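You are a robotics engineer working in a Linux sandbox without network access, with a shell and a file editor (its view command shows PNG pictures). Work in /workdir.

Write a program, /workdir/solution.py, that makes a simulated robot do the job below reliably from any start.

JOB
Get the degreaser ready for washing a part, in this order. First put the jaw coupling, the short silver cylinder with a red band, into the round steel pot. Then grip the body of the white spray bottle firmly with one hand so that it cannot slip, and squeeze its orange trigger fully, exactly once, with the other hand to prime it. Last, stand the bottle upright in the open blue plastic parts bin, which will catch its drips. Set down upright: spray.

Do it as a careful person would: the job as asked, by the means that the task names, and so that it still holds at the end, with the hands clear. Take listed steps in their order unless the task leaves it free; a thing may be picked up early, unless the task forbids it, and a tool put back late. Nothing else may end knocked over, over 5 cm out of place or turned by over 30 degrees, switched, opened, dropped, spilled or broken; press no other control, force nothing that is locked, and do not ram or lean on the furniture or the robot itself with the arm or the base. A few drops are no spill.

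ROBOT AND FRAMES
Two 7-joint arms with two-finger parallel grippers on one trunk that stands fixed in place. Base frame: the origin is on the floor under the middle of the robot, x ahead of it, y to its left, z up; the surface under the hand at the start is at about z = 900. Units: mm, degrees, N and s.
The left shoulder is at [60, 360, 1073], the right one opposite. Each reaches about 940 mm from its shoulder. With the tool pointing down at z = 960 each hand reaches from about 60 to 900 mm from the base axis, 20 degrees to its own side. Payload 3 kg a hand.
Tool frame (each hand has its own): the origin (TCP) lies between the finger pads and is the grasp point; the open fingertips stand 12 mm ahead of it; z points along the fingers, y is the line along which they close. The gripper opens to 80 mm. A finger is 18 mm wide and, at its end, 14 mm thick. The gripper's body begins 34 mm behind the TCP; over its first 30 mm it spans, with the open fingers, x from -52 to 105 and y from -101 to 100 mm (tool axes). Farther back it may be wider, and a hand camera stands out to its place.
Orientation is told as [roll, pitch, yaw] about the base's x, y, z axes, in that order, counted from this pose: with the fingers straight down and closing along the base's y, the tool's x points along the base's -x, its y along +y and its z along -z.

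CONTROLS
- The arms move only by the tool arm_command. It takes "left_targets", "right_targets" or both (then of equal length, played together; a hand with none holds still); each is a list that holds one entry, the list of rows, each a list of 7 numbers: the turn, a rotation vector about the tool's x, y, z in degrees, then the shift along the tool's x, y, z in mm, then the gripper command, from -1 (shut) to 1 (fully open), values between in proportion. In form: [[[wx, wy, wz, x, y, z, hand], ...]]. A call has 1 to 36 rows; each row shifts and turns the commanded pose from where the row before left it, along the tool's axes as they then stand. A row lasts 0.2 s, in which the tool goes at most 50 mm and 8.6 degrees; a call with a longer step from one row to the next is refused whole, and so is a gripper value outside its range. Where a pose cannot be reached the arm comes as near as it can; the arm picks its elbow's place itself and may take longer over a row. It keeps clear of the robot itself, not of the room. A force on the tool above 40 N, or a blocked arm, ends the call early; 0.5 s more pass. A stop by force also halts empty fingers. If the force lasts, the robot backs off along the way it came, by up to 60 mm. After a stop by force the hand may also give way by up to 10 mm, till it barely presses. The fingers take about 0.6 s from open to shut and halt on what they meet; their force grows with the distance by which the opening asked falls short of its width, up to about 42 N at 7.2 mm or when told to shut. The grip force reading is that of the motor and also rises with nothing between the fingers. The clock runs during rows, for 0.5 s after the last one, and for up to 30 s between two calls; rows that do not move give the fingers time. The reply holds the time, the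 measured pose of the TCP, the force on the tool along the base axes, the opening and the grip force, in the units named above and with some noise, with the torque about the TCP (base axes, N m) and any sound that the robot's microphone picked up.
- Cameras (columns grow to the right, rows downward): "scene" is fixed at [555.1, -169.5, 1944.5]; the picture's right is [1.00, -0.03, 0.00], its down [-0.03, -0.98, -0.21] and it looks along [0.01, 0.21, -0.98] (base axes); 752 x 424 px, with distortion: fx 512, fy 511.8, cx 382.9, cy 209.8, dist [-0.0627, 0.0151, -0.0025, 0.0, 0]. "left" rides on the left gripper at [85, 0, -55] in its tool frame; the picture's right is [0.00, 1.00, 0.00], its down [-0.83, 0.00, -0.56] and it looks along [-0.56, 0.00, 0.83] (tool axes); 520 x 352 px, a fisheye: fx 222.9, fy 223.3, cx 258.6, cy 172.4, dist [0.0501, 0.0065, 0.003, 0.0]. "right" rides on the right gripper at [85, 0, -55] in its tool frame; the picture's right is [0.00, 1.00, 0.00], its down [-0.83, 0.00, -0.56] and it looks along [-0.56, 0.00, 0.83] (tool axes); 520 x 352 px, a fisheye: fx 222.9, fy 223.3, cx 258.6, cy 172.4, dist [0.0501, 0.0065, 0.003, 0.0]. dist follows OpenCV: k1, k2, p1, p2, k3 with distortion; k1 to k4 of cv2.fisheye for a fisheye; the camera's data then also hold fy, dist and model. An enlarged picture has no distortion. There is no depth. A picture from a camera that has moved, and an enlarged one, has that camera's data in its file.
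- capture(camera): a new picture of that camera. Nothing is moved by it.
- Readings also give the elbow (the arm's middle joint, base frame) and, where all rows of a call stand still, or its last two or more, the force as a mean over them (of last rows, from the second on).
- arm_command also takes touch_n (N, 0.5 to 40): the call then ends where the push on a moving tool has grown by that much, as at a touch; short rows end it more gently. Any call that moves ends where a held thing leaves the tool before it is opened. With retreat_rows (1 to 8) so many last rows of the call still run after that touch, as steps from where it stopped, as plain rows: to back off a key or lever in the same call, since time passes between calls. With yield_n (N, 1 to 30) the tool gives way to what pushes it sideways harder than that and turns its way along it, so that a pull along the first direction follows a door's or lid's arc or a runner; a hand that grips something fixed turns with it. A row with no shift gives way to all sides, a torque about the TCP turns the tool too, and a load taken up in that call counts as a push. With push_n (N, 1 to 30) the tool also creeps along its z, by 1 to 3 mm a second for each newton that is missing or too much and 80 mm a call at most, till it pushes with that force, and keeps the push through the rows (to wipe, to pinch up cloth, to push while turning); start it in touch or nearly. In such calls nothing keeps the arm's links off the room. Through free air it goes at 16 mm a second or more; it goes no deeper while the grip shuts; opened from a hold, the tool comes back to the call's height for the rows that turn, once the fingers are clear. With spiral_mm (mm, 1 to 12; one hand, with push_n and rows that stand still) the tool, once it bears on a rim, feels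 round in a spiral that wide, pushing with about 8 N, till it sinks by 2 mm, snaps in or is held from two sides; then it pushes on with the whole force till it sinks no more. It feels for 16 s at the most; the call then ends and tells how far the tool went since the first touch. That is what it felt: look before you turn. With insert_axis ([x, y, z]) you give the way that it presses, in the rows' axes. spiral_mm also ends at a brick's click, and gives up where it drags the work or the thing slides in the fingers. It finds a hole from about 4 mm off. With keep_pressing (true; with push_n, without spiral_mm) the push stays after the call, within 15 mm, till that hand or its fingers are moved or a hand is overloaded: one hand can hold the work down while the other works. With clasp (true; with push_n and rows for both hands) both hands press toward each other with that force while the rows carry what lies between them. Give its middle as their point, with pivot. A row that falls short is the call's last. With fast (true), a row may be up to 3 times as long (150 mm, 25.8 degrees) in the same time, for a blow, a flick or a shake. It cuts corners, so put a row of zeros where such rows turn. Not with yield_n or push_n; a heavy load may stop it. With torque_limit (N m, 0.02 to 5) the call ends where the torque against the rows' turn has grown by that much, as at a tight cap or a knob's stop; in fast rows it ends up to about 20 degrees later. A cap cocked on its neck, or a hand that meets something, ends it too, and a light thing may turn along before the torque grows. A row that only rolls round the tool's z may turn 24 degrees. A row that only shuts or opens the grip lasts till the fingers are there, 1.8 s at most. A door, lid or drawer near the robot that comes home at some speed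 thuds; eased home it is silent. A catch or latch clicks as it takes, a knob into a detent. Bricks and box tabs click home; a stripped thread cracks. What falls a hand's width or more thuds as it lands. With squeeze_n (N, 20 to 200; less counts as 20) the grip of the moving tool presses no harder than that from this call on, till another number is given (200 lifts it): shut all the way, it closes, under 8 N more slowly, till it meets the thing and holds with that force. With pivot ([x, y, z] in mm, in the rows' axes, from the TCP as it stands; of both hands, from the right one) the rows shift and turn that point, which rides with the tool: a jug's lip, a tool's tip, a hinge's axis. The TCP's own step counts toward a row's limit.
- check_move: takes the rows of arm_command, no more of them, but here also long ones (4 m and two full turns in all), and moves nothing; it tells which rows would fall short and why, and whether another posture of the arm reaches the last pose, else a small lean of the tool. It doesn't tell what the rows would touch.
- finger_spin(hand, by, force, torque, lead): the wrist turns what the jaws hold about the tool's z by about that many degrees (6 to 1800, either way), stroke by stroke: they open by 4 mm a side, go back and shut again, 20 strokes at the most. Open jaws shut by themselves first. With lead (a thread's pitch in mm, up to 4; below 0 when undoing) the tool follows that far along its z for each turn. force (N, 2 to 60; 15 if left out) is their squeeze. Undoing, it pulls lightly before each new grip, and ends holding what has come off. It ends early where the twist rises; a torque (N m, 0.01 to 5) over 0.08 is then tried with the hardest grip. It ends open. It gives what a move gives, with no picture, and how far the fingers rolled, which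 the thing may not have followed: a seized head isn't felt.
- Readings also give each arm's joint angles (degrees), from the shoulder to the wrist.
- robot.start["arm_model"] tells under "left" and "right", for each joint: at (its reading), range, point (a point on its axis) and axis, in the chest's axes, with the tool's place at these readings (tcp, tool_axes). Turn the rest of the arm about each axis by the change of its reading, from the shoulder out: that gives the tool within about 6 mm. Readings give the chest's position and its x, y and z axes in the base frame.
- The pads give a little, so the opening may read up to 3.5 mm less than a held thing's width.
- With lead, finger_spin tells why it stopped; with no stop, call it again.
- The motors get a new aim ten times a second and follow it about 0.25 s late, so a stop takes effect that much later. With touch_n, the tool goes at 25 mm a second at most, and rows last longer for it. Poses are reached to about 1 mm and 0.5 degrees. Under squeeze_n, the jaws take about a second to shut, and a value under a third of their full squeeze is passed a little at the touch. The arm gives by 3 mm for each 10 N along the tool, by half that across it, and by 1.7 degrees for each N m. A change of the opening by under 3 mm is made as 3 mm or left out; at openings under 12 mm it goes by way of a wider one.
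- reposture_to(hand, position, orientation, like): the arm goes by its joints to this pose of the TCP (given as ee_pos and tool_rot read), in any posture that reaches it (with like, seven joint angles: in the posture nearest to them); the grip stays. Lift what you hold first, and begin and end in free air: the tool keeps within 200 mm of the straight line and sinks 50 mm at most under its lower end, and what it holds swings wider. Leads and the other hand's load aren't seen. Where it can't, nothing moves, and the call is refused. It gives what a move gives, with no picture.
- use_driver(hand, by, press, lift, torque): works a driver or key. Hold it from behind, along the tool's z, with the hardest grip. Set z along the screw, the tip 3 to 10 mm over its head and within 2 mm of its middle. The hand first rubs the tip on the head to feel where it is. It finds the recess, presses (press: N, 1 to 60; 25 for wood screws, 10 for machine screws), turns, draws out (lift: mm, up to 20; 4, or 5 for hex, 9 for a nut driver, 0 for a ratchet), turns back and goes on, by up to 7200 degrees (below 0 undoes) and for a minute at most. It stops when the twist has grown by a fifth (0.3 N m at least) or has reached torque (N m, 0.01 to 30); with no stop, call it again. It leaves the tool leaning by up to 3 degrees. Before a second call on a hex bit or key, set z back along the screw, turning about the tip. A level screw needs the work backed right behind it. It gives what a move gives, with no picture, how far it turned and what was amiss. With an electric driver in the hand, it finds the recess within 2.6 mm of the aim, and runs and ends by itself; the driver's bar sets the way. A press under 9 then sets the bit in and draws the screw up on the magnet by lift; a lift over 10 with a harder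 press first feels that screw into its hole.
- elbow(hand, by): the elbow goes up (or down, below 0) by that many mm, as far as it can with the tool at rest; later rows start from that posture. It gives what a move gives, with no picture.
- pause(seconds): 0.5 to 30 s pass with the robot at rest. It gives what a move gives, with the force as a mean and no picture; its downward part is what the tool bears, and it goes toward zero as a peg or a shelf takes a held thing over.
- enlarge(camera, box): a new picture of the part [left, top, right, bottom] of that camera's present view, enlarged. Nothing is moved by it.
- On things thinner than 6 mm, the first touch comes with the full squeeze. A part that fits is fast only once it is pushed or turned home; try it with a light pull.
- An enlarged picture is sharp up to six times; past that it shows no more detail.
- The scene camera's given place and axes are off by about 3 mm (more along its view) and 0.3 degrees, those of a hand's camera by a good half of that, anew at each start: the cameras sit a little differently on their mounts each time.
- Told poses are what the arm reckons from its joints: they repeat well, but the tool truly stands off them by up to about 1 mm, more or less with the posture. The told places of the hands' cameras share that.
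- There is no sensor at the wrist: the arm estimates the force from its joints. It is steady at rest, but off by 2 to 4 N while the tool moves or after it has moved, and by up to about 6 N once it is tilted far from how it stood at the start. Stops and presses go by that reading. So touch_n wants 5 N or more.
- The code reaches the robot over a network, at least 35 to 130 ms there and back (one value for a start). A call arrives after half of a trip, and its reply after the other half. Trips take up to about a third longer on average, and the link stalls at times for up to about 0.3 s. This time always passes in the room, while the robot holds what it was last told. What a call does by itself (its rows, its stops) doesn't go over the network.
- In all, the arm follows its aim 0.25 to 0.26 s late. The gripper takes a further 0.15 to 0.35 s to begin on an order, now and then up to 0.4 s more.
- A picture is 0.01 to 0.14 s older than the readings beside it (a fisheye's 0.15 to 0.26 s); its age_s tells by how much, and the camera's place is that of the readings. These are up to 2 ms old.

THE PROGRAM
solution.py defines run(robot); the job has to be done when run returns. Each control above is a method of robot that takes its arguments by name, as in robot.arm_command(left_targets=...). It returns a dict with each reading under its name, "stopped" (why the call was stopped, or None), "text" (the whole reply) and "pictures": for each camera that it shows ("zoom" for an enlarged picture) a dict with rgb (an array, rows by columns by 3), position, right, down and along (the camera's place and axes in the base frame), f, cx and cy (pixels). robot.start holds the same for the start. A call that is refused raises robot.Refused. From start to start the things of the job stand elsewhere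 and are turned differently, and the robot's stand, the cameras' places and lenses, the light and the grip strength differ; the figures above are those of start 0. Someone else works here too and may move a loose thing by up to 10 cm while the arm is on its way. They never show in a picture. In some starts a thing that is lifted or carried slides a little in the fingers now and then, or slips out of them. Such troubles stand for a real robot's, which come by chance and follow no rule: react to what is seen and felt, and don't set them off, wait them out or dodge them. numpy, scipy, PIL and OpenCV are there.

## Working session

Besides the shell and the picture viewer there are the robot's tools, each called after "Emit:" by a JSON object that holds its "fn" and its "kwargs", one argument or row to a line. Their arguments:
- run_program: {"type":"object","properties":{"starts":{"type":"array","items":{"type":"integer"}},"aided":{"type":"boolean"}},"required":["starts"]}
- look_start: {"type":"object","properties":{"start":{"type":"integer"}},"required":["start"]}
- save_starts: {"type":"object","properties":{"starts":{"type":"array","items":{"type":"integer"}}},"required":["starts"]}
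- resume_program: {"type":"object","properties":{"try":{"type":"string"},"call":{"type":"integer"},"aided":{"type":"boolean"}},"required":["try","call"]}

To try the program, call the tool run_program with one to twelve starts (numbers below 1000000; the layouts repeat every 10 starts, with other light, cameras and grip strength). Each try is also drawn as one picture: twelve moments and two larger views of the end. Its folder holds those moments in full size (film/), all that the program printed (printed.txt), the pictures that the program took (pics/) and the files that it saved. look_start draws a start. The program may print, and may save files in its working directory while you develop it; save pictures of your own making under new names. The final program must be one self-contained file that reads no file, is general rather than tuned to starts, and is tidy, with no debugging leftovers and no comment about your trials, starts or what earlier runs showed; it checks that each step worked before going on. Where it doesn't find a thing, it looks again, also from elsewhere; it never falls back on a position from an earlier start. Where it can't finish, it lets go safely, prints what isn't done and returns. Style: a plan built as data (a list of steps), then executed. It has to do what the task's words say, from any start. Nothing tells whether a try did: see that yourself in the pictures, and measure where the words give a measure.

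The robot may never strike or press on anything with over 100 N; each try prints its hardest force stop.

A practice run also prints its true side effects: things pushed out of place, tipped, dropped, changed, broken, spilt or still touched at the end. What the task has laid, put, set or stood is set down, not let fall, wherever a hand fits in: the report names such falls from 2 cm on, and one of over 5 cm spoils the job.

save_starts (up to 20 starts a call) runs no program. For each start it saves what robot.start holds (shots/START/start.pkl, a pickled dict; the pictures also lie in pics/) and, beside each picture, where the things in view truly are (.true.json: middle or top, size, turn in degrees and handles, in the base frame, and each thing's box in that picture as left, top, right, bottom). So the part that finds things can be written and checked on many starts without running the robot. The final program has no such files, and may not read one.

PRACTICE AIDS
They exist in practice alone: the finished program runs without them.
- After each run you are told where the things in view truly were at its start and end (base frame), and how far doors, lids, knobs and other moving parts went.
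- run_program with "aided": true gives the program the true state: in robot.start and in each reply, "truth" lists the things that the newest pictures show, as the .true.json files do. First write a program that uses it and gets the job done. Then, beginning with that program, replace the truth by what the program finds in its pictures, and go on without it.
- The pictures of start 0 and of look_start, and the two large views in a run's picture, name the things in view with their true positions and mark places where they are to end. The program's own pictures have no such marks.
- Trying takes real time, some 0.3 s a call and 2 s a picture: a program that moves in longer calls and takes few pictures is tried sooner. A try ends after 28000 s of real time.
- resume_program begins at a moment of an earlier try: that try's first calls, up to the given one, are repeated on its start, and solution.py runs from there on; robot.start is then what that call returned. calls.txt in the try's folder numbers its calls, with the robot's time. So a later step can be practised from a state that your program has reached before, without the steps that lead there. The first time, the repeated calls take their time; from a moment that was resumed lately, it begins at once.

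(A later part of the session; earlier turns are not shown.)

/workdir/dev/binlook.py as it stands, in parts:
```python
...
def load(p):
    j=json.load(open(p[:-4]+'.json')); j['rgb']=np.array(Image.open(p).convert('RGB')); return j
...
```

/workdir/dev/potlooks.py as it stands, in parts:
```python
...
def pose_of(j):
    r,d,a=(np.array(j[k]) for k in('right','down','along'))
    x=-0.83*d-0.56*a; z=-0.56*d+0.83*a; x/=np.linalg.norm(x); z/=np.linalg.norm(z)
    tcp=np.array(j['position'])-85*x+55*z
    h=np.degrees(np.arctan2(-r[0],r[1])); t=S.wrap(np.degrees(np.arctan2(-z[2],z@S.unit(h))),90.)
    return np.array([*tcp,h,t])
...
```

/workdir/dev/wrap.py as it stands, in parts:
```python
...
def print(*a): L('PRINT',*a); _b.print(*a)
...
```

Emit:
{"fn": "run_program", "kwargs": {
  "starts": [230,231,232,233,234,235,236,237,238,239,240,249]
}}

```text
start 230: the program ran to its end; ended at 316 s after 187 calls; force stops 0; side effects: none; picture: runs/059_start230/film.png
truly, at the start (base frame, mm): jaw coupling middle [775.0, -229.0, 928.0], turned 113.0 degrees; oil pot middle [574.0, 49.0, 940.0], turned -29.0 degrees; degreaser spray middle [752.0, 116.0, 1035.0], turned 1.0 degrees; degreaser spray trigger middle [715.0, 115.0, 1125.0], turned to -0.0 degrees (shut 0.0, open 20.0); blue parts bin top [635.0, 256.0, 904.0], turned -98.0 degrees; blue parts bin middle [635.0, 256.0, 945.0], turned -98.0 degrees; housing blank middle [400.0, 220.0, 915.0], turned -93.0 degrees; sponge middle [420.0, -220.0, 916.0]; housing blank middle [400.0, 100.0, 915.0], turned -86.0 degrees; housing blank middle [400.0, -20.0, 915.0], turned -79.0 degrees; belt pulley middle [591.0, -320.0, 915.0], turned -93.0 degrees
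truly, at the end (base frame, mm): jaw coupling middle [575.0, 49.0, 934.0], turned 135.0 degrees; oil pot middle [574.0, 49.0, 940.0], turned -29.0 degrees; degreaser spray middle [635.0, 254.0, 1039.0], turned -10.0 degrees; degreaser spray trigger middle [599.0, 261.0, 1129.0], turned to -0.0 degrees (shut 0.0, open 20.0); bow shackle middle [400.0, -506.0, 910.0], turned -93.0 degrees; housing blank middle [400.0, 220.0, 915.0], turned -93.0 degrees; bow shackle middle [520.0, -506.0, 910.0], turned -86.0 degrees; sponge middle [420.0, -220.0, 916.0]
truly, parts that move: degreaser spray trigger turns from 0 (shut) to 20 (open) degrees: -0 at the start, -0 to 20 on the way, -0 at the end; main bench screw drawer slides from 0 (shut) to 400 (open) mm: 0 at the start, 0 to 0 on the way, 0 at the end
Done: put the jaw coupling into the pot
Done: hold the bottle and squeeze its trigger once
Done: stand the bottle in the bin

start 231: the program ran to its end; ended at 364 s after 216 calls; force stops 0; side effects: none; picture: runs/059_start231/film.png
truly, at the start (base frame, mm): jaw coupling middle [690.0, -462.0, 928.0], turned 85.0 degrees; oil pot middle [616.0, -112.0, 940.0], turned -19.0 degrees; degreaser spray middle [796.0, -220.0, 1035.0], turned 179.0 degrees; degreaser spray trigger middle [833.0, -221.0, 1125.0], turned to -0.0 degrees (shut 0.0, open 20.0); blue parts bin top [626.0, 244.0, 904.0], turned 126.0 degrees; blue parts bin middle [626.0, 244.0, 945.0], turned 126.0 degrees; sponge middle [370.0, -270.0, 916.0]; housing blank middle [350.0, -70.0, 915.0], turned -79.0 degrees; belt pulley middle [600.0, -456.0, 915.0], turned -93.0 degrees; bow shackle middle [470.0, -556.0, 910.0], turned -86.0 degrees; bow shackle middle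 [350.0, -556.0, 910.0], turned -93.0 degrees; housing blank middle [350.0, 170.0, 915.0], turned -93.0 degrees; housing blank middle [350.0, 50.0, 915.0], turned -86.0 degrees
truly, at the end (base frame, mm): jaw coupling middle [616.0, -117.0, 934.0], turned 151.0 degrees; oil pot middle [617.0, -114.0, 940.0], turned -18.0 degrees; degreaser spray middle [632.0, 247.0, 1039.0], turned -138.0 degrees; degreaser spray trigger middle [659.0, 272.0, 1129.0], turned to -0.0 degrees (shut 0.0, open 20.0); bow shackle middle [350.0, -556.0, 910.0], turned -93.0 degrees; sponge middle [370.0, -270.0, 916.0]; bow shackle middle [470.0, -556.0, 910.0], turned -86.0 degrees
truly, parts that move: degreaser spray trigger turns from 0 (shut) to 20 (open) degrees: -0 at the start, -0 to 20 on the way, -0 at the end
Setback: the coupling is no longer where it was
Done: put the jaw coupling into the pot
Done: hold the bottle and squeeze its trigger once
Done: stand the bottle in the bin

start 232: the program ran to its end; ended at 556 s after 310 calls; force stops 0; side effects: none; picture: runs/059_start232/film.png
truly, at the start (base frame, mm): jaw coupling middle [705.0, -166.0, 928.0], turned -61.0 degrees; oil pot middle [559.0, 322.0, 940.0], turned 90.0 degrees; degreaser spray middle [818.0, -140.0, 1035.0], turned -99.0 degrees; degreaser spray trigger middle [824.0, -103.0, 1125.0], turned to -0.0 degrees (shut 0.0, open 20.0); blue parts bin top [702.0, 117.0, 904.0], turned -20.0 degrees; blue parts bin middle [702.0, 117.0, 945.0], turned -20.0 degrees; belt pulley middle [600.0, -321.0, 915.0], turned -93.0 degrees; hand file middle [750.0, -450.0, 911.0], turned -93.0 degrees; bow shackle middle [470.0, -456.0, 910.0], turned -86.0 degrees; housing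 blank middle [350.0, 270.0, 915.0], turned -93.0 degrees; sponge middle [370.0, -170.0, 916.0]; housing blank middle [350.0, 150.0, 915.0], turned -86.0 degrees
truly, at the end (base frame, mm): jaw coupling middle [556.0, 323.0, 934.0], turned -75.0 degrees; oil pot middle [559.0, 323.0, 940.0], turned 90.0 degrees; degreaser spray middle [705.0, 116.0, 1039.0], turned -113.0 degrees; degreaser spray trigger middle [719.0, 150.0, 1129.0], turned to -0.0 degrees (shut 0.0, open 20.0); blue parts bin top [702.0, 117.0, 904.0], turned -20.0 degrees; bow shackle middle [350.0, -456.0, 910.0], turned -93.0 degrees; housing blank middle [350.0, 270.0, 915.0], turned -93.0 degrees; bow shackle middle [470.0, -456.0, 910.0], turned -86.0 degrees
truly, parts that move: degreaser spray trigger turns from 0 (shut) to 20 (open) degrees: -0 at the start, -0 to 20 on the way, -0 at the end
Setback: the coupling is no longer where it was
Setback: the right hand was stopped in row 26 (right hand): the held thing left the tool; the commanded pose is now the measured one
Setback: the right hand was stopped in row 13 (right hand): the held thing left the tool; the commanded pose is now the measured one
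Done: put the jaw coupling into the pot
Done: hold the bottle and squeeze its trigger once
Done: stand the bottle in the bin

start 233: the program ran to its end; ended at 397 s after 228 calls; force stops 0; side effects: none; picture: runs/059_start233/film.png
truly, at the start (base frame, mm): jaw coupling middle [756.0, -225.0, 928.0], turned -11.0 degrees; oil pot middle [569.0, 132.0, 940.0], turned -155.0 degrees; degreaser spray middle [799.0, 96.0, 1035.0], turned -8.0 degrees; degreaser spray trigger middle [762.0, 101.0, 1125.0], turned to -0.0 degrees (shut 0.0, open 20.0); blue parts bin top [908.0, 296.0, 904.0], turned 2.0 degrees; housing blank middle [400.0, -20.0, 915.0], turned -79.0 degrees; sponge middle [420.0, -220.0, 916.0]; housing blank middle [400.0, 220.0, 915.0], turned -93.0 degrees; housing blank middle [400.0, 100.0, 915.0], turned -86.0 degrees; belt pulley middle [650.0, -234.0, 915.0], turned -93.0 degrees; blue parts bin middle [908.0, 296.0, 945.0], turned 2.0 degrees
truly, at the end (base frame, mm): jaw coupling middle [566.0, 127.0, 934.0], turned 60.0 degrees; oil pot middle [569.0, 132.0, 940.0], turned -156.0 degrees; degreaser spray middle [914.0, 294.0, 1039.0], turned 97.0 degrees; degreaser spray trigger middle [918.0, 258.0, 1129.0], turned to -0.0 degrees (shut 0.0, open 20.0); bow shackle middle [400.0, -506.0, 910.0], turned -93.0 degrees; housing blank middle [400.0, 220.0, 915.0], turned -93.0 degrees; bow shackle middle [520.0, -506.0, 910.0], turned -86.0 degrees; sponge middle [420.0, -220.0, 916.0]
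truly, parts that move: degreaser spray trigger turns from 0 (shut) to 20 (open) degrees: -0 at the start, -0 to 20 on the way, -0 at the end; main bench screw drawer slides from 0 (shut) to 400 (open) mm: 0 at the start, 0 to 0 on the way, 0 at the end
Done: put the jaw coupling into the pot
Done: hold the bottle and squeeze its trigger once
Done: stand the bottle in the bin

start 234: the program ran to its end; ended at 344 s after 189 calls; force stops 0; side effects: none; picture: runs/059_start234/film.png
truly, at the start (base frame, mm): jaw coupling middle [713.0, -268.0, 928.0], turned -34.0 degrees; oil pot middle [631.0, -39.0, 940.0], turned -26.0 degrees; degreaser spray middle [792.0, -142.0, 1035.0], turned -75.0 degrees; degreaser spray trigger middle [783.0, -106.0, 1125.0], turned to -0.0 degrees (shut 0.0, open 20.0); blue parts bin top [849.0, 167.0, 904.0], turned 77.0 degrees; sponge middle [370.0, -220.0, 916.0]; housing blank middle [350.0, 100.0, 915.0], turned -86.0 degrees; belt pulley middle [600.0, -399.0, 915.0], turned -93.0 degrees; bow shackle middle [470.0, -506.0, 910.0], turned -86.0 degrees; housing blank middle [350.0, 220.0, 915.0], turned -93.0 degrees; bow shackle middle [350.0, -506.0, 910.0], turned -93.0 degrees; housing blank middle [350.0, -20.0, 915.0], turned -79.0 degrees; blue parts bin middle [849.0, 167.0, 945.0], turned 77.0 degrees
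truly, at the end (base frame, mm): jaw coupling middle [630.0, -42.0, 934.0], turned 29.0 degrees; oil pot middle [631.0, -40.0, 940.0], turned -27.0 degrees; degreaser spray middle [841.0, 160.0, 1039.0], turned 10.0 degrees; degreaser spray trigger middle [805.0, 154.0, 1129.0], turned to -0.0 degrees (shut 0.0, open 20.0); bow shackle middle [350.0, -506.0, 910.0], turned -93.0 degrees; bow shackle middle [470.0, -506.0, 910.0], turned -86.0 degrees; housing blank middle [350.0, 220.0, 915.0], turned -93.0 degrees; sponge middle [370.0, -220.0, 916.0]
truly, parts that move: degreaser spray trigger turns from 0 (shut) to 20 (open) degrees: -0 at the start, -0 to 20 on the way, -0 at the end
Done: put the jaw coupling into the pot
Done: hold the bottle and squeeze its trigger once
Done: stand the bottle in the bin

start 235: the program ran to its end; ended at 330 s after 188 calls; force stops 0; side effects: none; picture: runs/059_start235/film.png
truly, at the start (base frame, mm): jaw coupling middle [633.0, -123.0, 928.0], turned -78.0 degrees; oil pot middle [642.0, 31.0, 940.0], turned 53.0 degrees; degreaser spray middle [758.0, -119.0, 1035.0], turned -178.0 degrees; degreaser spray trigger middle [795.0, -118.0, 1125.0], turned to -0.0 degrees (shut 0.0, open 20.0); blue parts bin top [812.0, 240.0, 904.0], turned -160.0 degrees; belt pulley middle [650.0, -406.0, 915.0], turned -93.0 degrees; bow shackle middle [520.0, -506.0, 910.0], turned -86.0 degrees; sponge middle [420.0, -220.0, 916.0]; housing blank middle [400.0, 220.0, 915.0], turned -93.0 degrees; blue parts bin middle [812.0, 240.0, 945.0], turned -160.0 degrees; hand file middle [800.0, -500.0, 911.0], turned -93.0 degrees; housing blank middle [400.0, 100.0, 915.0], turned -86.0 degrees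; bow shackle middle [400.0, -506.0, 910.0], turned -93.0 degrees
truly, at the end (base frame, mm): jaw coupling middle [643.0, 30.0, 934.0], turned -30.0 degrees; oil pot middle [642.0, 31.0, 940.0], turned 54.0 degrees; degreaser spray middle [818.0, 236.0, 1039.0], turned 146.0 degrees; degreaser spray trigger middle [849.0, 216.0, 1129.0], turned to -0.0 degrees (shut 0.0, open 20.0); bow shackle middle [400.0, -506.0, 910.0], turned -93.0 degrees; housing blank middle [400.0, 220.0, 915.0], turned -93.0 degrees; bow shackle middle [520.0, -506.0, 910.0], turned -86.0 degrees; sponge middle [420.0, -220.0, 916.0]
truly, parts that move: degreaser spray trigger turns from 0 (shut) to 20 (open) degrees: -0 at the start, -0 to 20 on the way, -0 at the end; main bench screw drawer slides from 0 (shut) to 400 (open) mm: 0 at the start, 0 to 0 on the way, 0 at the end
Done: put the jaw coupling into the pot
Done: hold the bottle and squeeze its trigger once
Done: stand the bottle in the bin

start 236: the program ran to its end; ended at 328 s after 185 calls; force stops 0; side effects: none; picture: runs/059_start236/film.png
truly, at the start (base frame, mm): jaw coupling middle [773.0, -247.0, 928.0], turned -154.0 degrees; oil pot middle [523.0, -22.0, 940.0], turned 19.0 degrees; degreaser spray middle [722.0, 122.0, 1035.0], turned -177.0 degrees; degreaser spray trigger middle [758.0, 124.0, 1125.0], turned to -0.0 degrees (shut 0.0, open 20.0); blue parts bin top [502.0, 312.0, 904.0], turned -168.0 degrees; blue parts bin middle [502.0, 312.0, 945.0], turned -168.0 degrees; belt pulley middle [600.0, -261.0, 915.0], turned -93.0 degrees; housing blank middle [350.0, 220.0, 915.0], turned -93.0 degrees; housing blank middle [350.0, 100.0, 915.0], turned -86.0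 degrees; sponge middle [370.0, -220.0, 916.0]; hand file middle [750.0, -500.0, 911.0], turned -93.0 degrees; bow shackle middle [470.0, -506.0, 910.0], turned -86.0 degrees; housing blank middle [350.0, -20.0, 915.0], turned -79.0 degrees
truly, at the end (base frame, mm): jaw coupling middle [523.0, -24.0, 934.0], turned -135.0 degrees; oil pot middle [523.0, -22.0, 940.0], turned 19.0 degrees; degreaser spray middle [501.0, 317.0, 1039.0], turned -111.0 degrees; degreaser spray trigger middle [514.0, 352.0, 1129.0], turned to -0.0 degrees (shut 0.0, open 20.0); bow shackle middle [350.0, -506.0, 910.0], turned -93.0 degrees; bow shackle middle [470.0, -506.0, 910.0], turned -86.0 degrees; housing blank middle [350.0, 220.0, 915.0], turned -93.0 degrees; sponge middle [370.0, -220.0, 916.0]; blue parts bin middle [502.0, 312.0, 945.0], turned -168.0 degrees
truly, parts that move: degreaser spray trigger turns from 0 (shut) to 20 (open) degrees: -0 at the start, -0 to 20 on the way, -0 at the end
Done: put the jaw coupling into the pot
Done: hold the bottle and squeeze its trigger once
Done: stand the bottle in the bin

start 237: the program ran to its end; ended at 426 s after 250 calls; force stops 0; side effects: none; picture: runs/059_start237/film.png
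truly, at the start (base frame, mm): jaw coupling middle [749.0, -318.0, 928.0], turned -164.0 degrees; oil pot middle [695.0, -194.0, 940.0], turned -6.0 degrees; degreaser spray middle [574.0, -213.0, 1035.0], turned 121.0 degrees; degreaser spray trigger middle [593.0, -245.0, 1125.0], turned to -0.0 degrees (shut 0.0, open 20.0); blue parts bin top [718.0, 249.0, 904.0], turned 144.0 degrees; blue parts bin middle [718.0, 249.0, 945.0], turned 144.0 degrees; bow shackle middle [520.0, -506.0, 910.0], turned -86.0 degrees; belt pulley middle [650.0, -472.0, 915.0], turned -93.0 degrees; bow shackle middle [400.0, -506.0, 910.0], turned -93.0 degrees; housing blank middle [400.0, 100.0, 915.0], turned -86.0 degrees; housing blank middle [400.0, -20.0, 915.0], turned -79.0 degrees; housing blank middle [400.0, 220.0, 915.0], turned -93.0 degrees; sponge middle [420.0, -220.0, 916.0]; hand file middle [800.0, -500.0, 911.0], turned -93.0 degrees; sanding block middle [620.0, -700.0, 915.0], turned 0.0 degrees
truly, at the end (base frame, mm): jaw coupling middle [695.0, -197.0, 934.0], turned 163.0 degrees; oil pot middle [694.0, -195.0, 940.0], turned -8.0 degrees; degreaser spray middle [716.0, 244.0, 1039.0], turned 68.0 degrees; degreaser spray trigger middle [703.0, 210.0, 1129.0], turned to -0.0 degrees (shut 0.0, open 20.0); bow shackle middle [400.0, -506.0, 910.0], turned -93.0 degrees; housing blank middle [400.0, 220.0, 915.0], turned -93.0 degrees; bow shackle middle [520.0, -506.0, 910.0], turned -86.0 degrees; sponge middle [420.0, -220.0, 916.0]
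truly, parts that move: degreaser spray trigger turns from 0 (shut) to 20 (open) degrees: -0 at the start, -0 to 20 on the way, -0 at the end; main bench screw drawer slides from 0 (shut) to 400 (open) mm: 0 at the start, 0 to 0 on the way, 0 at the end; main bench gauge drawer slides from 0 (shut) to 400 (open) mm: 0 at the start, 0 to 0 on the way, 0 at the end
Setback: the right hand was stopped in row 9 (right hand): the held thing left the tool; the commanded pose is now the measured one
Setback: the right hand was stopped in row 13 (right hand): the held thing left the tool; the commanded pose is now the measured one
Done: put the jaw coupling into the pot
Done: hold the bottle and squeeze its trigger once
Done: stand the bottle in the bin

start 238: the program ran to its end; ended at 325 s after 191 calls; force stops 0; side effects: none; picture: runs/059_start238/film.png
truly, at the start (base frame, mm): jaw coupling middle [649.0, 133.0, 928.0], turned -96.0 degrees; oil pot middle [611.0, 271.0, 940.0], turned -123.0 degrees; degreaser spray middle [756.0, 94.0, 1035.0], turned -146.0 degrees; degreaser spray trigger middle [787.0, 115.0, 1125.0], turned to -0.0 degrees (shut 0.0, open 20.0); blue parts bin top [874.0, 326.0, 904.0], turned -112.0 degrees; housing blank middle [450.0, 270.0, 915.0], turned -93.0 degrees; housing blank middle [450.0, 150.0, 915.0], turned -86.0 degrees; sponge middle [470.0, -170.0, 916.0]; housing blank middle [450.0, 30.0, 915.0], turned -79.0 degrees; belt pulley middle [700.0, -166.0, 915.0], turned -93.0 degrees
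truly, at the end (base frame, mm): jaw coupling middle [604.0, 275.0, 934.0], turned -106.0 degrees; oil pot middle [611.0, 272.0, 940.0], turned -124.0 degrees; degreaser spray middle [887.0, 329.0, 1039.0], turned 159.0 degrees; degreaser spray trigger middle [921.0, 316.0, 1129.0], turned to -0.0 degrees (shut 0.0, open 20.0); blue parts bin top [874.0, 326.0, 904.0], turned -112.0 degrees; bow shackle middle [450.0, -456.0, 910.0], turned -93.0 degrees; housing blank middle [450.0, 270.0, 915.0], turned -93.0 degrees
truly, parts that move: degreaser spray trigger turns from 0 (shut) to 20 (open) degrees: -0 at the start, -0 to 20 on the way, -0 at the end; main bench screw drawer slides from 0 (shut) to 400 (open) mm: 0 at the start, 0 to 0 on the way, 0 at the end
Done: put the jaw coupling into the pot
Done: hold the bottle and squeeze its trigger once
Done: stand the bottle in the bin

start 239: the program ran to its end; ended at 380 s after 222 calls; force stops 0; side effects: none; picture: runs/059_start239/film.png
truly, at the start (base frame, mm): jaw coupling middle [770.0, -253.0, 928.0], turned -48.0 degrees; oil pot middle [469.0, 163.0, 940.0], turned 77.0 degrees; degreaser spray middle [706.0, -118.0, 1035.0], turned -170.0 degrees; degreaser spray trigger middle [743.0, -111.0, 1125.0], turned to -0.0 degrees (shut 0.0, open 20.0); blue parts bin top [675.0, 209.0, 904.0], turned -15.0 degrees; blue parts bin middle [675.0, 209.0, 945.0], turned -15.0 degrees; housing blank middle [350.0, 170.0, 915.0], turned -93.0 degrees; belt pulley middle [600.0, -253.0, 915.0], turned -93.0 degrees; housing blank middle [350.0, 50.0, 915.0], turned -86.0 degrees; sponge middle [370.0, -270.0, 916.0]; housing blank middle [350.0, -70.0, 915.0], turned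 -79.0 degrees
truly, at the end (base frame, mm): jaw coupling middle [467.0, 161.0, 934.0], turned 45.0 degrees; oil pot middle [469.0, 163.0, 940.0], turned 77.0 degrees; degreaser spray middle [679.0, 209.0, 1039.0], turned -136.0 degrees; degreaser spray trigger middle [706.0, 235.0, 1129.0], turned to -0.0 degrees (shut 0.0, open 20.0); blue parts bin top [675.0, 209.0, 904.0], turned -15.0 degrees; bow shackle middle [350.0, -556.0, 910.0], turned -93.0 degrees; sponge middle [370.0, -270.0, 916.0]; bow shackle middle [470.0, -556.0, 910.0], turned -86.0 degrees
truly, parts that move: degreaser spray trigger turns from 0 (shut) to 20 (open) degrees: -0 at the start, -0 to 20 on the way, -0 at the end
Setback: the right hand was stopped in row 15 (right hand): the held thing left the tool; the commanded pose is now the measured one
Done: put the jaw coupling into the pot
Done: hold the bottle and squeeze its trigger once
Done: stand the bottle in the bin

start 240: the program ran to its end; ended at 502 s after 302 calls; force stops 0; side effects: none; picture: runs/059_start240/film.png
truly, at the start (base frame, mm): jaw coupling middle [775.0, -229.0, 928.0], turned 113.0 degrees; oil pot middle [574.0, 49.0, 940.0], turned -29.0 degrees; degreaser spray middle [752.0, 116.0, 1035.0], turned 1.0 degrees; degreaser spray trigger middle [715.0, 115.0, 1125.0], turned to -0.0 degrees (shut 0.0, open 20.0); blue parts bin top [635.0, 256.0, 904.0], turned -98.0 degrees; blue parts bin middle [635.0, 256.0, 945.0], turned -98.0 degrees; housing blank middle [400.0, 220.0, 915.0], turned -93.0 degrees; sponge middle [420.0, -220.0, 916.0]; housing blank middle [400.0, 100.0, 915.0], turned -86.0 degrees; housing blank middle [400.0, -20.0, 915.0], turned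 -79.0 degrees; belt pulley middle [591.0, -320.0, 915.0], turned -93.0 degrees
truly, at the end (base frame, mm): jaw coupling middle [574.0, 46.0, 934.0], turned 150.0 degrees; oil pot middle [574.0, 48.0, 940.0], turned -29.0 degrees; degreaser spray middle [633.0, 262.0, 1039.0], turned -32.0 degrees; degreaser spray trigger middle [602.0, 281.0, 1129.0], turned to -0.0 degrees (shut 0.0, open 20.0); bow shackle middle [400.0, -506.0, 910.0], turned -93.0 degrees; housing blank middle [400.0, 220.0, 915.0], turned -93.0 degrees; bow shackle middle [520.0, -506.0, 910.0], turned -86.0 degrees; sponge middle [420.0, -220.0, 916.0]
truly, parts that move: degreaser spray trigger turns from 0 (shut) to 20 (open) degrees: -0 at the start, -0 to 20 on the way, -0 at the end; main bench screw drawer slides from 0 (shut) to 400 (open) mm: 0 at the start, 0 to 0 on the way, 0 at the end
Setback: the right hand was stopped in row 9 (right hand): the held thing left the tool; the commanded pose is now the measured one
Setback: the right hand was stopped in row 9 (right hand): the held thing left the tool; the commanded pose is now the measured one
Setback: the right hand was stopped in row 6 (right hand): the held thing left the tool; the commanded pose is now the measured one
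Setback: the right hand was stopped in row 5 (right hand): the held thing left the tool; the commanded pose is now the measured one
Done: put the jaw coupling into the pot
Done: hold the bottle and squeeze its trigger once
Done: stand the bottle in the bin

start 249: the program ran to its end; ended at 255 s after 144 calls; force stops 0; side effects: none; picture: runs/059_start249/film.png
truly, at the start (base frame, mm): jaw coupling middle [770.0, -253.0, 928.0], turned -48.0 degrees; oil pot middle [469.0, 163.0, 940.0], turned 77.0 degrees; degreaser spray middle [706.0, -118.0, 1035.0], turned -170.0 degrees; degreaser spray trigger middle [743.0, -111.0, 1125.0], turned to -0.0 degrees (shut 0.0, open 20.0); blue parts bin top [675.0, 209.0, 904.0], turned -15.0 degrees; blue parts bin middle [675.0, 209.0, 945.0], turned -15.0 degrees; sponge middle [370.0, -270.0, 916.0]; belt pulley middle [600.0, -253.0, 915.0], turned -93.0 degrees; housing blank middle [350.0, 170.0, 915.0], turned -93.0 degrees; housing blank middle [350.0, -70.0, 915.0], turned -79.0 degrees
truly, at the end (base frame, mm): jaw coupling middle [467.0, 159.0, 934.0], turned 30.0 degrees; oil pot middle [470.0, 162.0, 940.0], turned 78.0 degrees; degreaser spray middle [677.0, 211.0, 1039.0], turned -123.0 degrees; degreaser spray trigger middle [697.0, 241.0, 1129.0], turned to -0.0 degrees (shut 0.0, open 20.0); blue parts bin top [675.0, 209.0, 904.0], turned -15.0 degrees; bow shackle middle [350.0, -556.0, 910.0], turned -93.0 degrees; sponge middle [370.0, -270.0, 916.0]; bow shackle middle [470.0, -556.0, 910.0], turned -86.0 degrees
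truly, parts that move: degreaser spray trigger turns from 0 (shut) to 20 (open) degrees: -0 at the start, -0 to 20 on the way, -0 at the end
Done: put the jaw coupling into the pot
Done: hold the bottle and squeeze its trigger once
Done: stand the bottle in the bin
```

View /workdir/runs/059_start240/film.png

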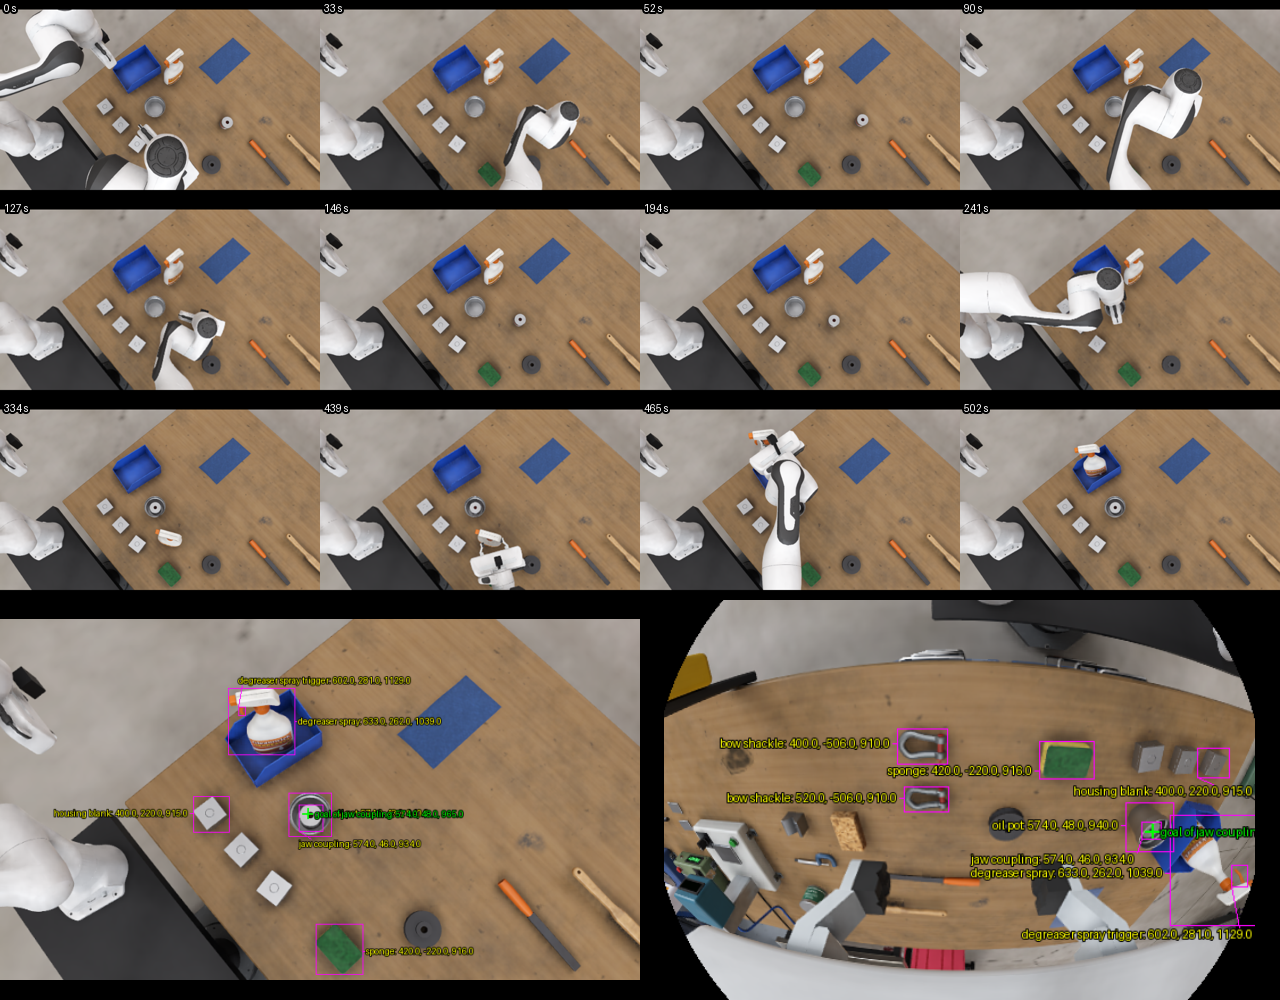

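```bash
cd /workdir; cat > /tmp/trace.py <<'E'
import sys; sys.path.insert(0,'/workdir/dev'); sys.path.insert(0,'/workdir')
from potlooks import *
for st in sys.argv[1:]:
    run=f'/workdir/runs/059_start{st}'; print('==',st); last=None
    for f in sorted(glob.glob(f'{run}/pics/*_left.json')+glob.glob(f'{run}/pics/*_right.json')):
        p=pose_of(json.load(open(f)))
        if p[2]>1280 and p[0]<320:
            if 'right' in f: print('   survey',f.split('/')[-1][:3])
            continue
        print(f.split('/')[-1][:-5],np.round(p).astype(int))
E
python3 /tmp/trace.py 240 232 237 239; cat src/60_plan.py
```

```text
== 240
000_left [ 528  288 1231    0   90]
000_right [ 465 -141 1283    0   90]
   survey 010
018_right [ 773 -231 1061   15   90]
022_right [ 774 -229  997   15   90]
034_right [ 774 -229 1139   15   90]
   survey 042
051_right [ 769 -208 1060   15   90]
054_right [ 767 -207  996   15   90]
069_right [ 695 -111 1172   26   90]
   survey 077
086_right [ 691 -136 1063   30   75]
090_right [ 693 -134  998   30   74]
102_right [ 690 -136 1099   30   75]
   survey 110
118_right [ 690 -136 1063   30   74]
121_right [ 689 -134  998   30   75]
134_right [ 657  -87 1174   38   75]
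   survey 143
149_left [ 664 -120 1060  -45   90]
152_left [ 665 -119  995  -45   90]
161_left [ 572   49 1061  -30   90]
165_left [ 571   50 1054  -30   90]
172_left [ 570   49 1078  -30   90]
174_left [ 570   49 1078  -30   90]
   survey 181
190_left [ 732  205 1083  105  180]
193_left [ 737  170 1083  105  180]
197_left [ 746  140 1083  105  180]
200_left [ 752  116 1083  105  180]
203_left [ 757   97 1083  105  179]
219_left [ 595  -37 1086   44  180]
   survey 227
234_right [ 592 -209 1055  122   30]
238_right [ 575 -182 1038  122   30]
241_right [ 560 -161 1023  123   30]
244_right [ 548 -143 1010  122   30]
247_right [ 539 -128 1000  122   30]
254_left [ 422 -150 1136   33   15]
257_left [ 455 -132 1126   32   15]
260_left [ 478 -116 1119   32   15]
263_left [ 498 -105 1112   32   15]
266_left [ 514  -94 1106   33   15]
   survey 287
295_right [ 482 -187 1083 -118  180]
298_right [ 501 -157 1083 -118  180]
302_right [ 514 -129 1084 -118  180]
305_right [ 526 -109 1084 -118  180]
308_right [ 535  -91 1083 -118  180]
319_right [ 637  274 1208  -94  180]
328_right [ 631  158 1089  -94  180]
   survey 337
== 232
000_left [ 630  288 1225    0   90]
000_right [ 596 -264 1256    0   90]
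   survey 011
019_left [ 702 -169 1062  -30   75]
022_left [ 703 -167  997  -30   75]
027_left [ 703 -166 1062  -30   75]
   survey 028
   survey 037
048_right [ 762 -222 1097 -127  180]
052_right [ 783 -188 1098 -127  180]
055_right [ 802 -164 1098 -127  180]
059_right [ 817 -143 1097 -127  180]
062_right [ 829 -128 1098 -127  179]
079_right [ 452 -108 1086 -107  180]
   survey 089
099_right [ 747 -105 1064   60   75]
102_right [ 749 -100  998   60   75]
119_right [ 747 -104 1280   60   74]
   survey 129
138_right [ 830 -186 1063  -30   75]
141_right [ 831 -186  998  -30   74]
154_right [ 713  -58 1293  -20   75]
   survey 164
173_right [ 737 -110 1062   60   75]
176_right [ 740 -104  998   60   75]
195_right [ 479  209 1062    0   75]
   survey 203
210_left [ 477  207 1060   15   90]
213_left [477 209 995  15  90]
221_left [ 556  318 1061   15   89]
224_left [ 557  320 1054   15   90]
231_left [ 555  321 1078   15   90]
233_left [ 555  321 1078   15   90]
   survey 241
249_right [ 514 -138 1056  105   30]
252_right [ 504  -99 1038  105   30]
256_right [ 497  -69 1023  105   29]
259_right [ 490  -49 1010  105   30]
262_right [ 485  -33 1001  105   30]
268_left [ 363  -19 1135   15   15]
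271_left [ 402  -17 1126   15   15]
275_left [ 429  -10 1119   15   15]
278_left [ 453   -2 1112   15   15]
281_left [ 470    2 1106   15   15]
   survey 302
310_right [ 542  -84 1098  -48  180]
313_right [ 516  -53 1097  -47  180]
316_right [ 497  -33 1097  -48  180]
319_right [ 480  -13 1097  -47  180]
323_right [ 466    2 1098  -48  179]
332_right [ 701  131 1218  -85  180]
341_right [ 712   13 1090  -85  180]
   survey 348
== 237
000_left [ 646   83 1214    0   90]
000_right [ 541 -437 1245    0   90]
   survey 012
022_left [ 567 -112 1097   95  180]
026_left [ 569 -152 1097   95  180]
029_left [ 572 -181 1097   95  180]
033_left [ 573 -207 1098   95  180]
036_left [ 576 -225 1097   95  180]
052_left [ 584  154 1085   53  180]
   survey 061
070_right [ 748 -316 1061  -30   90]
074_right [ 748 -319  996  -30   90]
091_right [ 748 -319 1144  -30   90]
   survey 099
108_right [ 751 -315 1061  -30   90]
112_right [ 751 -320  996  -30   90]
123_right [ 751 -321 1172  -30   90]
   survey 131
140_right [ 747 -330 1064  -30   75]
143_right [ 746 -332  998  -30   75]
150_right [ 694 -191 1064  -15   75]
154_right [ 693 -195 1055  -15   75]
161_right [ 694 -194 1082  -15   75]
163_right [ 694 -194 1082  -15   75]
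   survey 171
180_left [ 537  197 1055  -94   30]
183_left [ 533  165 1037  -94   30]
186_left [ 530  137 1022  -94   30]
189_left [ 530  116 1010  -94   30]
192_left [ 530   99 1000  -94   30]
199_right [ 416   61 1136   -4   15]
202_right [ 452   59 1126   -4   15]
206_right [ 481   58 1119   -4   15]
209_right [ 505   55 1112   -4   15]
212_right [ 524   55 1107   -4   15]
   survey 234
243_left [ 494  158 1097  113  180]
246_left [ 507  125 1097  112  180]
249_left [ 518   97 1097  113  180]
252_left [ 527   74 1097  113  180]
255_left [ 535   57 1098  113  180]
263_left [ 725  235 1216  106  180]
   survey 264
274_left [ 693  345 1089  106  180]
   survey 282
== 239
000_left [ 507  182 1204    0   90]
000_right [ 528 -223 1248    0   90]
   survey 010
017_right [ 764 -256 1063   90   75]
021_right [ 769 -254  997   90   75]
043_right [ 474 -145 1174   93   75]
   survey 053
062_left [ 456 -145 1061  -75   90]
066_left [ 459 -144  995  -75   90]
075_left [ 467  161 1060  -45   90]
078_left [ 467  165 1055  -45   90]
085_left [ 467  163 1078  -45   90]
088_left [ 467  163 1078  -45   90]
   survey 097
108_right [ 615  -96 1098  164  180]
111_right [ 649 -102 1098  164  180]
115_right [ 677 -110 1097  164  180]
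118_right [ 703 -117 1098  164  180]
121_right [ 720 -123 1099  164  179]
136_right [ 517   41 1086  173  180]
   survey 144
153_left [ 504  -22 1056   26   30]
156_left [ 529   -7 1037   26   30]
159_left [ 553    4 1023   26   30]
162_left [ 577   14 1009   26   30]
166_left [ 591   21 1000   26   30]
173_right [ 680  -57 1136  116   15]
176_right [ 662  -29 1126  116   15]
179_right [ 651   -3 1119  116   15]
182_right [ 640   20 1112  116   15]
185_right [ 631   37 1107  116   15]
   survey 207
216_left [ 560  -43 1097 -127  180]
219_left [ 580  -13 1097 -126  180]
222_left [ 597   10 1096 -126  180]
225_left [ 613   29 1097 -127  180]
228_left [ 625   47 1097 -127  179]
236_left [ 677  225 1217 -102  180]
   survey 237
247_left [ 651  112 1089 -102  180]
   survey 255
# --------------------------------------------------------------------------------------------
# The plan
# --------------------------------------------------------------------------------------------

def best_carry(bench, options, at_most=np.inf):
    """The cheapest of the (cost, carry) options that can be made in full; or None."""
    options = sorted(options, key=lambda option: option[0])
    fair = (carry for cost, carry in options if cost < at_most)
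    return next((carry for carry in fair if workable(carry, bench)), None)


def carry_to_container(name, job, bench):
    """A carry straight into the container if there is a fair one, else the first of several."""
    for over_spots, at_most in ((False, 3.3 * CARRY_COST), (True, np.inf)):
        relay = Relay(name, job, bench, over_spots)
        carry = best_carry(bench, relay.first_carries(relay.to_container()), at_most)
        if carry is not None:
            return carry
    return None


def next_for_coupling(job):
    """Carry the coupling on; where the bottle is in the way, that is stood aside first."""
    bench = job.bench
    carry = carry_to_container("coupling", job, bench)
    if carry is None and carry_to_container("coupling", job, bench.without("bottle")) is not None:
        relay = Relay("bottle", job, bench, over_spots=True)
        room = np.minimum(apart(relay.places, bench.things["coupling"]),
                          apart(relay.places, bench.things["pot"]))
        ahead = relay.to_container_primed() + 4 * CARRY_COST * ramp(room, 280.0, 130.0)
        carry = best_carry(bench, relay.first_carries(ahead))
    return carry


def next_for_priming(job):
    """Prime the bottle where it stands, or first stand it where both hands get at it with ease."""
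    if job.squeezed:
        raise Setback("the trigger didn't go fully home, and may not be squeezed again")
    relay = Relay("bottle", job, job.bench, over_spots=False)
    (cost,), (priming,) = relay.primings(relay.sources, MARGIN_NOW)
    if cost < 2.5 * CARRY_COST:
        return priming
    relay = Relay("bottle", job, job.bench, over_spots=True)
    return best_carry(job.bench, relay.first_carries(relay.to_container_primed())) or priming


def next_for_bin(job):
    return carry_to_container("bottle", job, job.bench)


def bottle_in_bin(job):
    bottle, parts_bin = job.bench.things["bottle"], job.bench.things["bin"]
    offset = bottle[:3] - parts_bin[:3]
    return (abs(offset @ unit(parts_bin[3])) < BIN_HALF_LENGTH - 35.0
            and abs(offset @ unit(parts_bin[3] + 90.0)) < BIN_HALF_WIDTH - 25.0)


Step = namedtuple("Step", "aim is_done next_action")

PLAN = [
    Step("put the jaw coupling into the pot", lambda job: job.potted, next_for_coupling),
    Step("hold the bottle and squeeze its trigger once", lambda job: job.primed, next_for_priming),
    Step("stand the bottle in the bin", bottle_in_bin, next_for_bin),
]
SKILLS = {Carry: Job.carry, Prime: Job.prime}
MOST_TRIES = 16  # actions for one step, with those that fail


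def recover(job, setback):
    """Let go of everything and note what has moved, so that the hands can leave safely."""
    print("Setback:", setback)
    for hand, grip, _ in job.tried:
        hand.blame[grip] += getattr(setback, "blame", 1)
    try:
        job.withdraw()
        if job.bench is not None:
            job.look_for_changes(*job.bench.things)
    except (Setback, job.robot.Refused) as trouble:
        print("While letting go:", trouble)


def run(robot):
    job, steps, tries = Job(robot), list(PLAN), 0
    while tries <= MOST_TRIES:
        try:
            job.survey()
            while steps and steps[0].is_done(job):
                print("Done:", steps.pop(0).aim)
                tries = 0
            if not steps or tries == MOST_TRIES:
                break
            action = steps[0].next_action(job)
            if action is None:
                job.postures.rotate()
                raise Setback("found no way to reach the things from this posture")
            SKILLS[type(action)](job, action)
            for hand in job.hands:
                hand.blame.clear()
        except (Setback, robot.Refused) as setback:
            recover(job, setback)
        tries += 1
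    for step in steps:
        print("Not done:", step.aim)
```

```bash
cd /workdir; cat build.sh; ls dev; cat dev/slips.py | head -50; cat dev/seats.py | head -40; sed -n 10,60p runs/059_start240/calls.txt; for r in 047 053 056 057 059; do echo $r $(cat runs/${r}_*/printed.txt | grep -cE "left the tool|slipped") $(grep -lE "left the tool|slipped" runs/${r}_*/printed.txt | sed 's/.*start//; s/\/.*//' | tr '\n' ' '); done; cat runs/*/printed.txt | grep -E "left the tool" | grep -oE "the (left|right) hand was" | sort | uniq -c
```

```text
#!/bin/bash
# build.sh [dev]
cd /workdir; cat src/*.py > solution.py; [ "$1" = dev ] && cat dev/wrap.py >> solution.py; python -m py_compile solution.py; wc -l solution.py
binlook.py
cage.py
col.py
cplscale.py
e1.py
e2.py
e3.py
e4.py
e5.py
falsefinds.py
grips.py
kin0.py
lib0.py
potlooks.py
potscale.py
pp.py
quiet.py
recheck.py
rect.py
release_stub.py
replay.py
scores.py
seats.py
setdown.py
sheet.py
show.py
slips.py
t_arms.py
t_balls.py
t_base.py
t_bin.py
t_close.py
t_coarse.py
t_coup.py
t_cover.py
t_level.py
t_map.py
t_plan.py
t_pot.py
t_rand.py
tracks.py
trk.py
util.py
wrap.py
import sys,re,glob
for f in sorted(sum((glob.glob(f'runs/{p}*/log.txt') for p in sys.argv[1:]),[])):
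    out=[];cur=None
    for l in open(f):
        t=l[12:].strip()
        if t.startswith('CARRY'):
            w=t.split(); cur=dict(n=f'{w[3][:4]}{w[5]}/{w[7]}>{w[-1][:3]}',first=None,last=None,ev='',w=0); out.append(cur)
        elif t.startswith('PRIME'): cur=None; out.append(dict(n='PRIME',first=None,ev=''))
        elif cur is None: continue
        elif t.startswith('inhand'):
            v=eval(re.search(r'\[.*?\]',t)[0]); z=float(re.search(r'z ([\d.]+)',t)[1]); w=float(t.split()[-1])
            if cur['first'] is None: cur['first']=v; cur['z0']=z
            if w>12 and 'OUT' not in cur['ev']: cur['last']=v
            elif 'OUT' in cur['ev'] and '@' not in cur['ev']: cur['ev']+=f'@{z-cur["z0"]:.0f} t{v[3]:.0f}'
        elif t.startswith('shut'): cur['w']=t.split()[2]
        elif 'left the tool' in t and t.startswith('STOP'): cur['ev']+='OUT'
    s=[]
    for c in out:
        if c['n']=='PRIME': s.append('P')
        elif c['first'] is not None:
            d=c['first'][2]-c['last'][2] if c['last'] else 0
            s.append(f"{c['n']}[w{c['w']}{f' slid{d:.0f}' if d>2 else ''} {c['ev']}]".replace(' ]',']'))
    print(f.split('/')[1],' '.join(s))
import sys,re,glob
for f in sorted(sum((glob.glob(f'runs/{p}*/log.txt') for p in sys.argv[1:]),[])):
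    cur=None; out=[]
    for l in open(f):
        t=l[12:].strip()
        if t.startswith('CARRY coupling'): w=t.split(); cur=[f't{w[7]}']; out.append(cur)
        elif t.startswith(('CARRY','PRIME')): cur=None
        elif cur is None: continue
        elif t.startswith('shut'): cur.append(t.split()[2])
        elif t.startswith('STOP'): cur.append('OUT' if 'left the tool' in t else 'F')
    s=[' '.join(c) for c in out if len(c)>1]
    print(f.split('/')[1][:3]+':'+f.split('/')[1][9:],' | '.join(s))
10 15.7 s enlarge
11 15.9 s enlarge
12 21.4 s arm_command
13 22.1 s arm_command
14 23.2 s pause
15 23.2 s capture
16 25.5 s arm_command
17 26.6 s pause
18 26.6 s capture
19 30.9 s arm_command
20 33.2 s arm_command
21 35.9 s arm_command
22 37.0 s pause
23 38.5 s arm_command
24 41.7 s arm_command
25 42.7 s pause
26 42.8 s capture
27 42.8 s capture
28 42.9 s capture
29 47.2 s arm_command
30 50.0 s arm_command
31 51.1 s arm_command
32 52.2 s pause
33 52.2 s capture
34 52.3 s capture
35 52.3 s capture
36 56.9 s enlarge
37 57.2 s enlarge
38 59.9 s arm_command
39 64.7 s arm_command
40 65.5 s arm_command
41 66.5 s pause
42 66.5 s capture
43 68.8 s arm_command
44 69.8 s pause
45 69.9 s capture
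46 74.2 s arm_command
47 76.5 s arm_command
48 80.0 s arm_command
49 80.8 s arm_command
50 83.0 s arm_command
51 84.1 s pause
52 85.8 s arm_command
53 89.0 s arm_command
54 90.0 s pause
55 90.1 s capture
56 90.1 s capture
57 90.2 s capture
58 96.7 s arm_command
59 99.2 s arm_command
60 100.4 s arm_command
047 5 141 142
053 4 162 172
056 4 183 189
057 2 211 216
059 9 232 237 239 240
     23 the left hand was
     55 the right hand was
```

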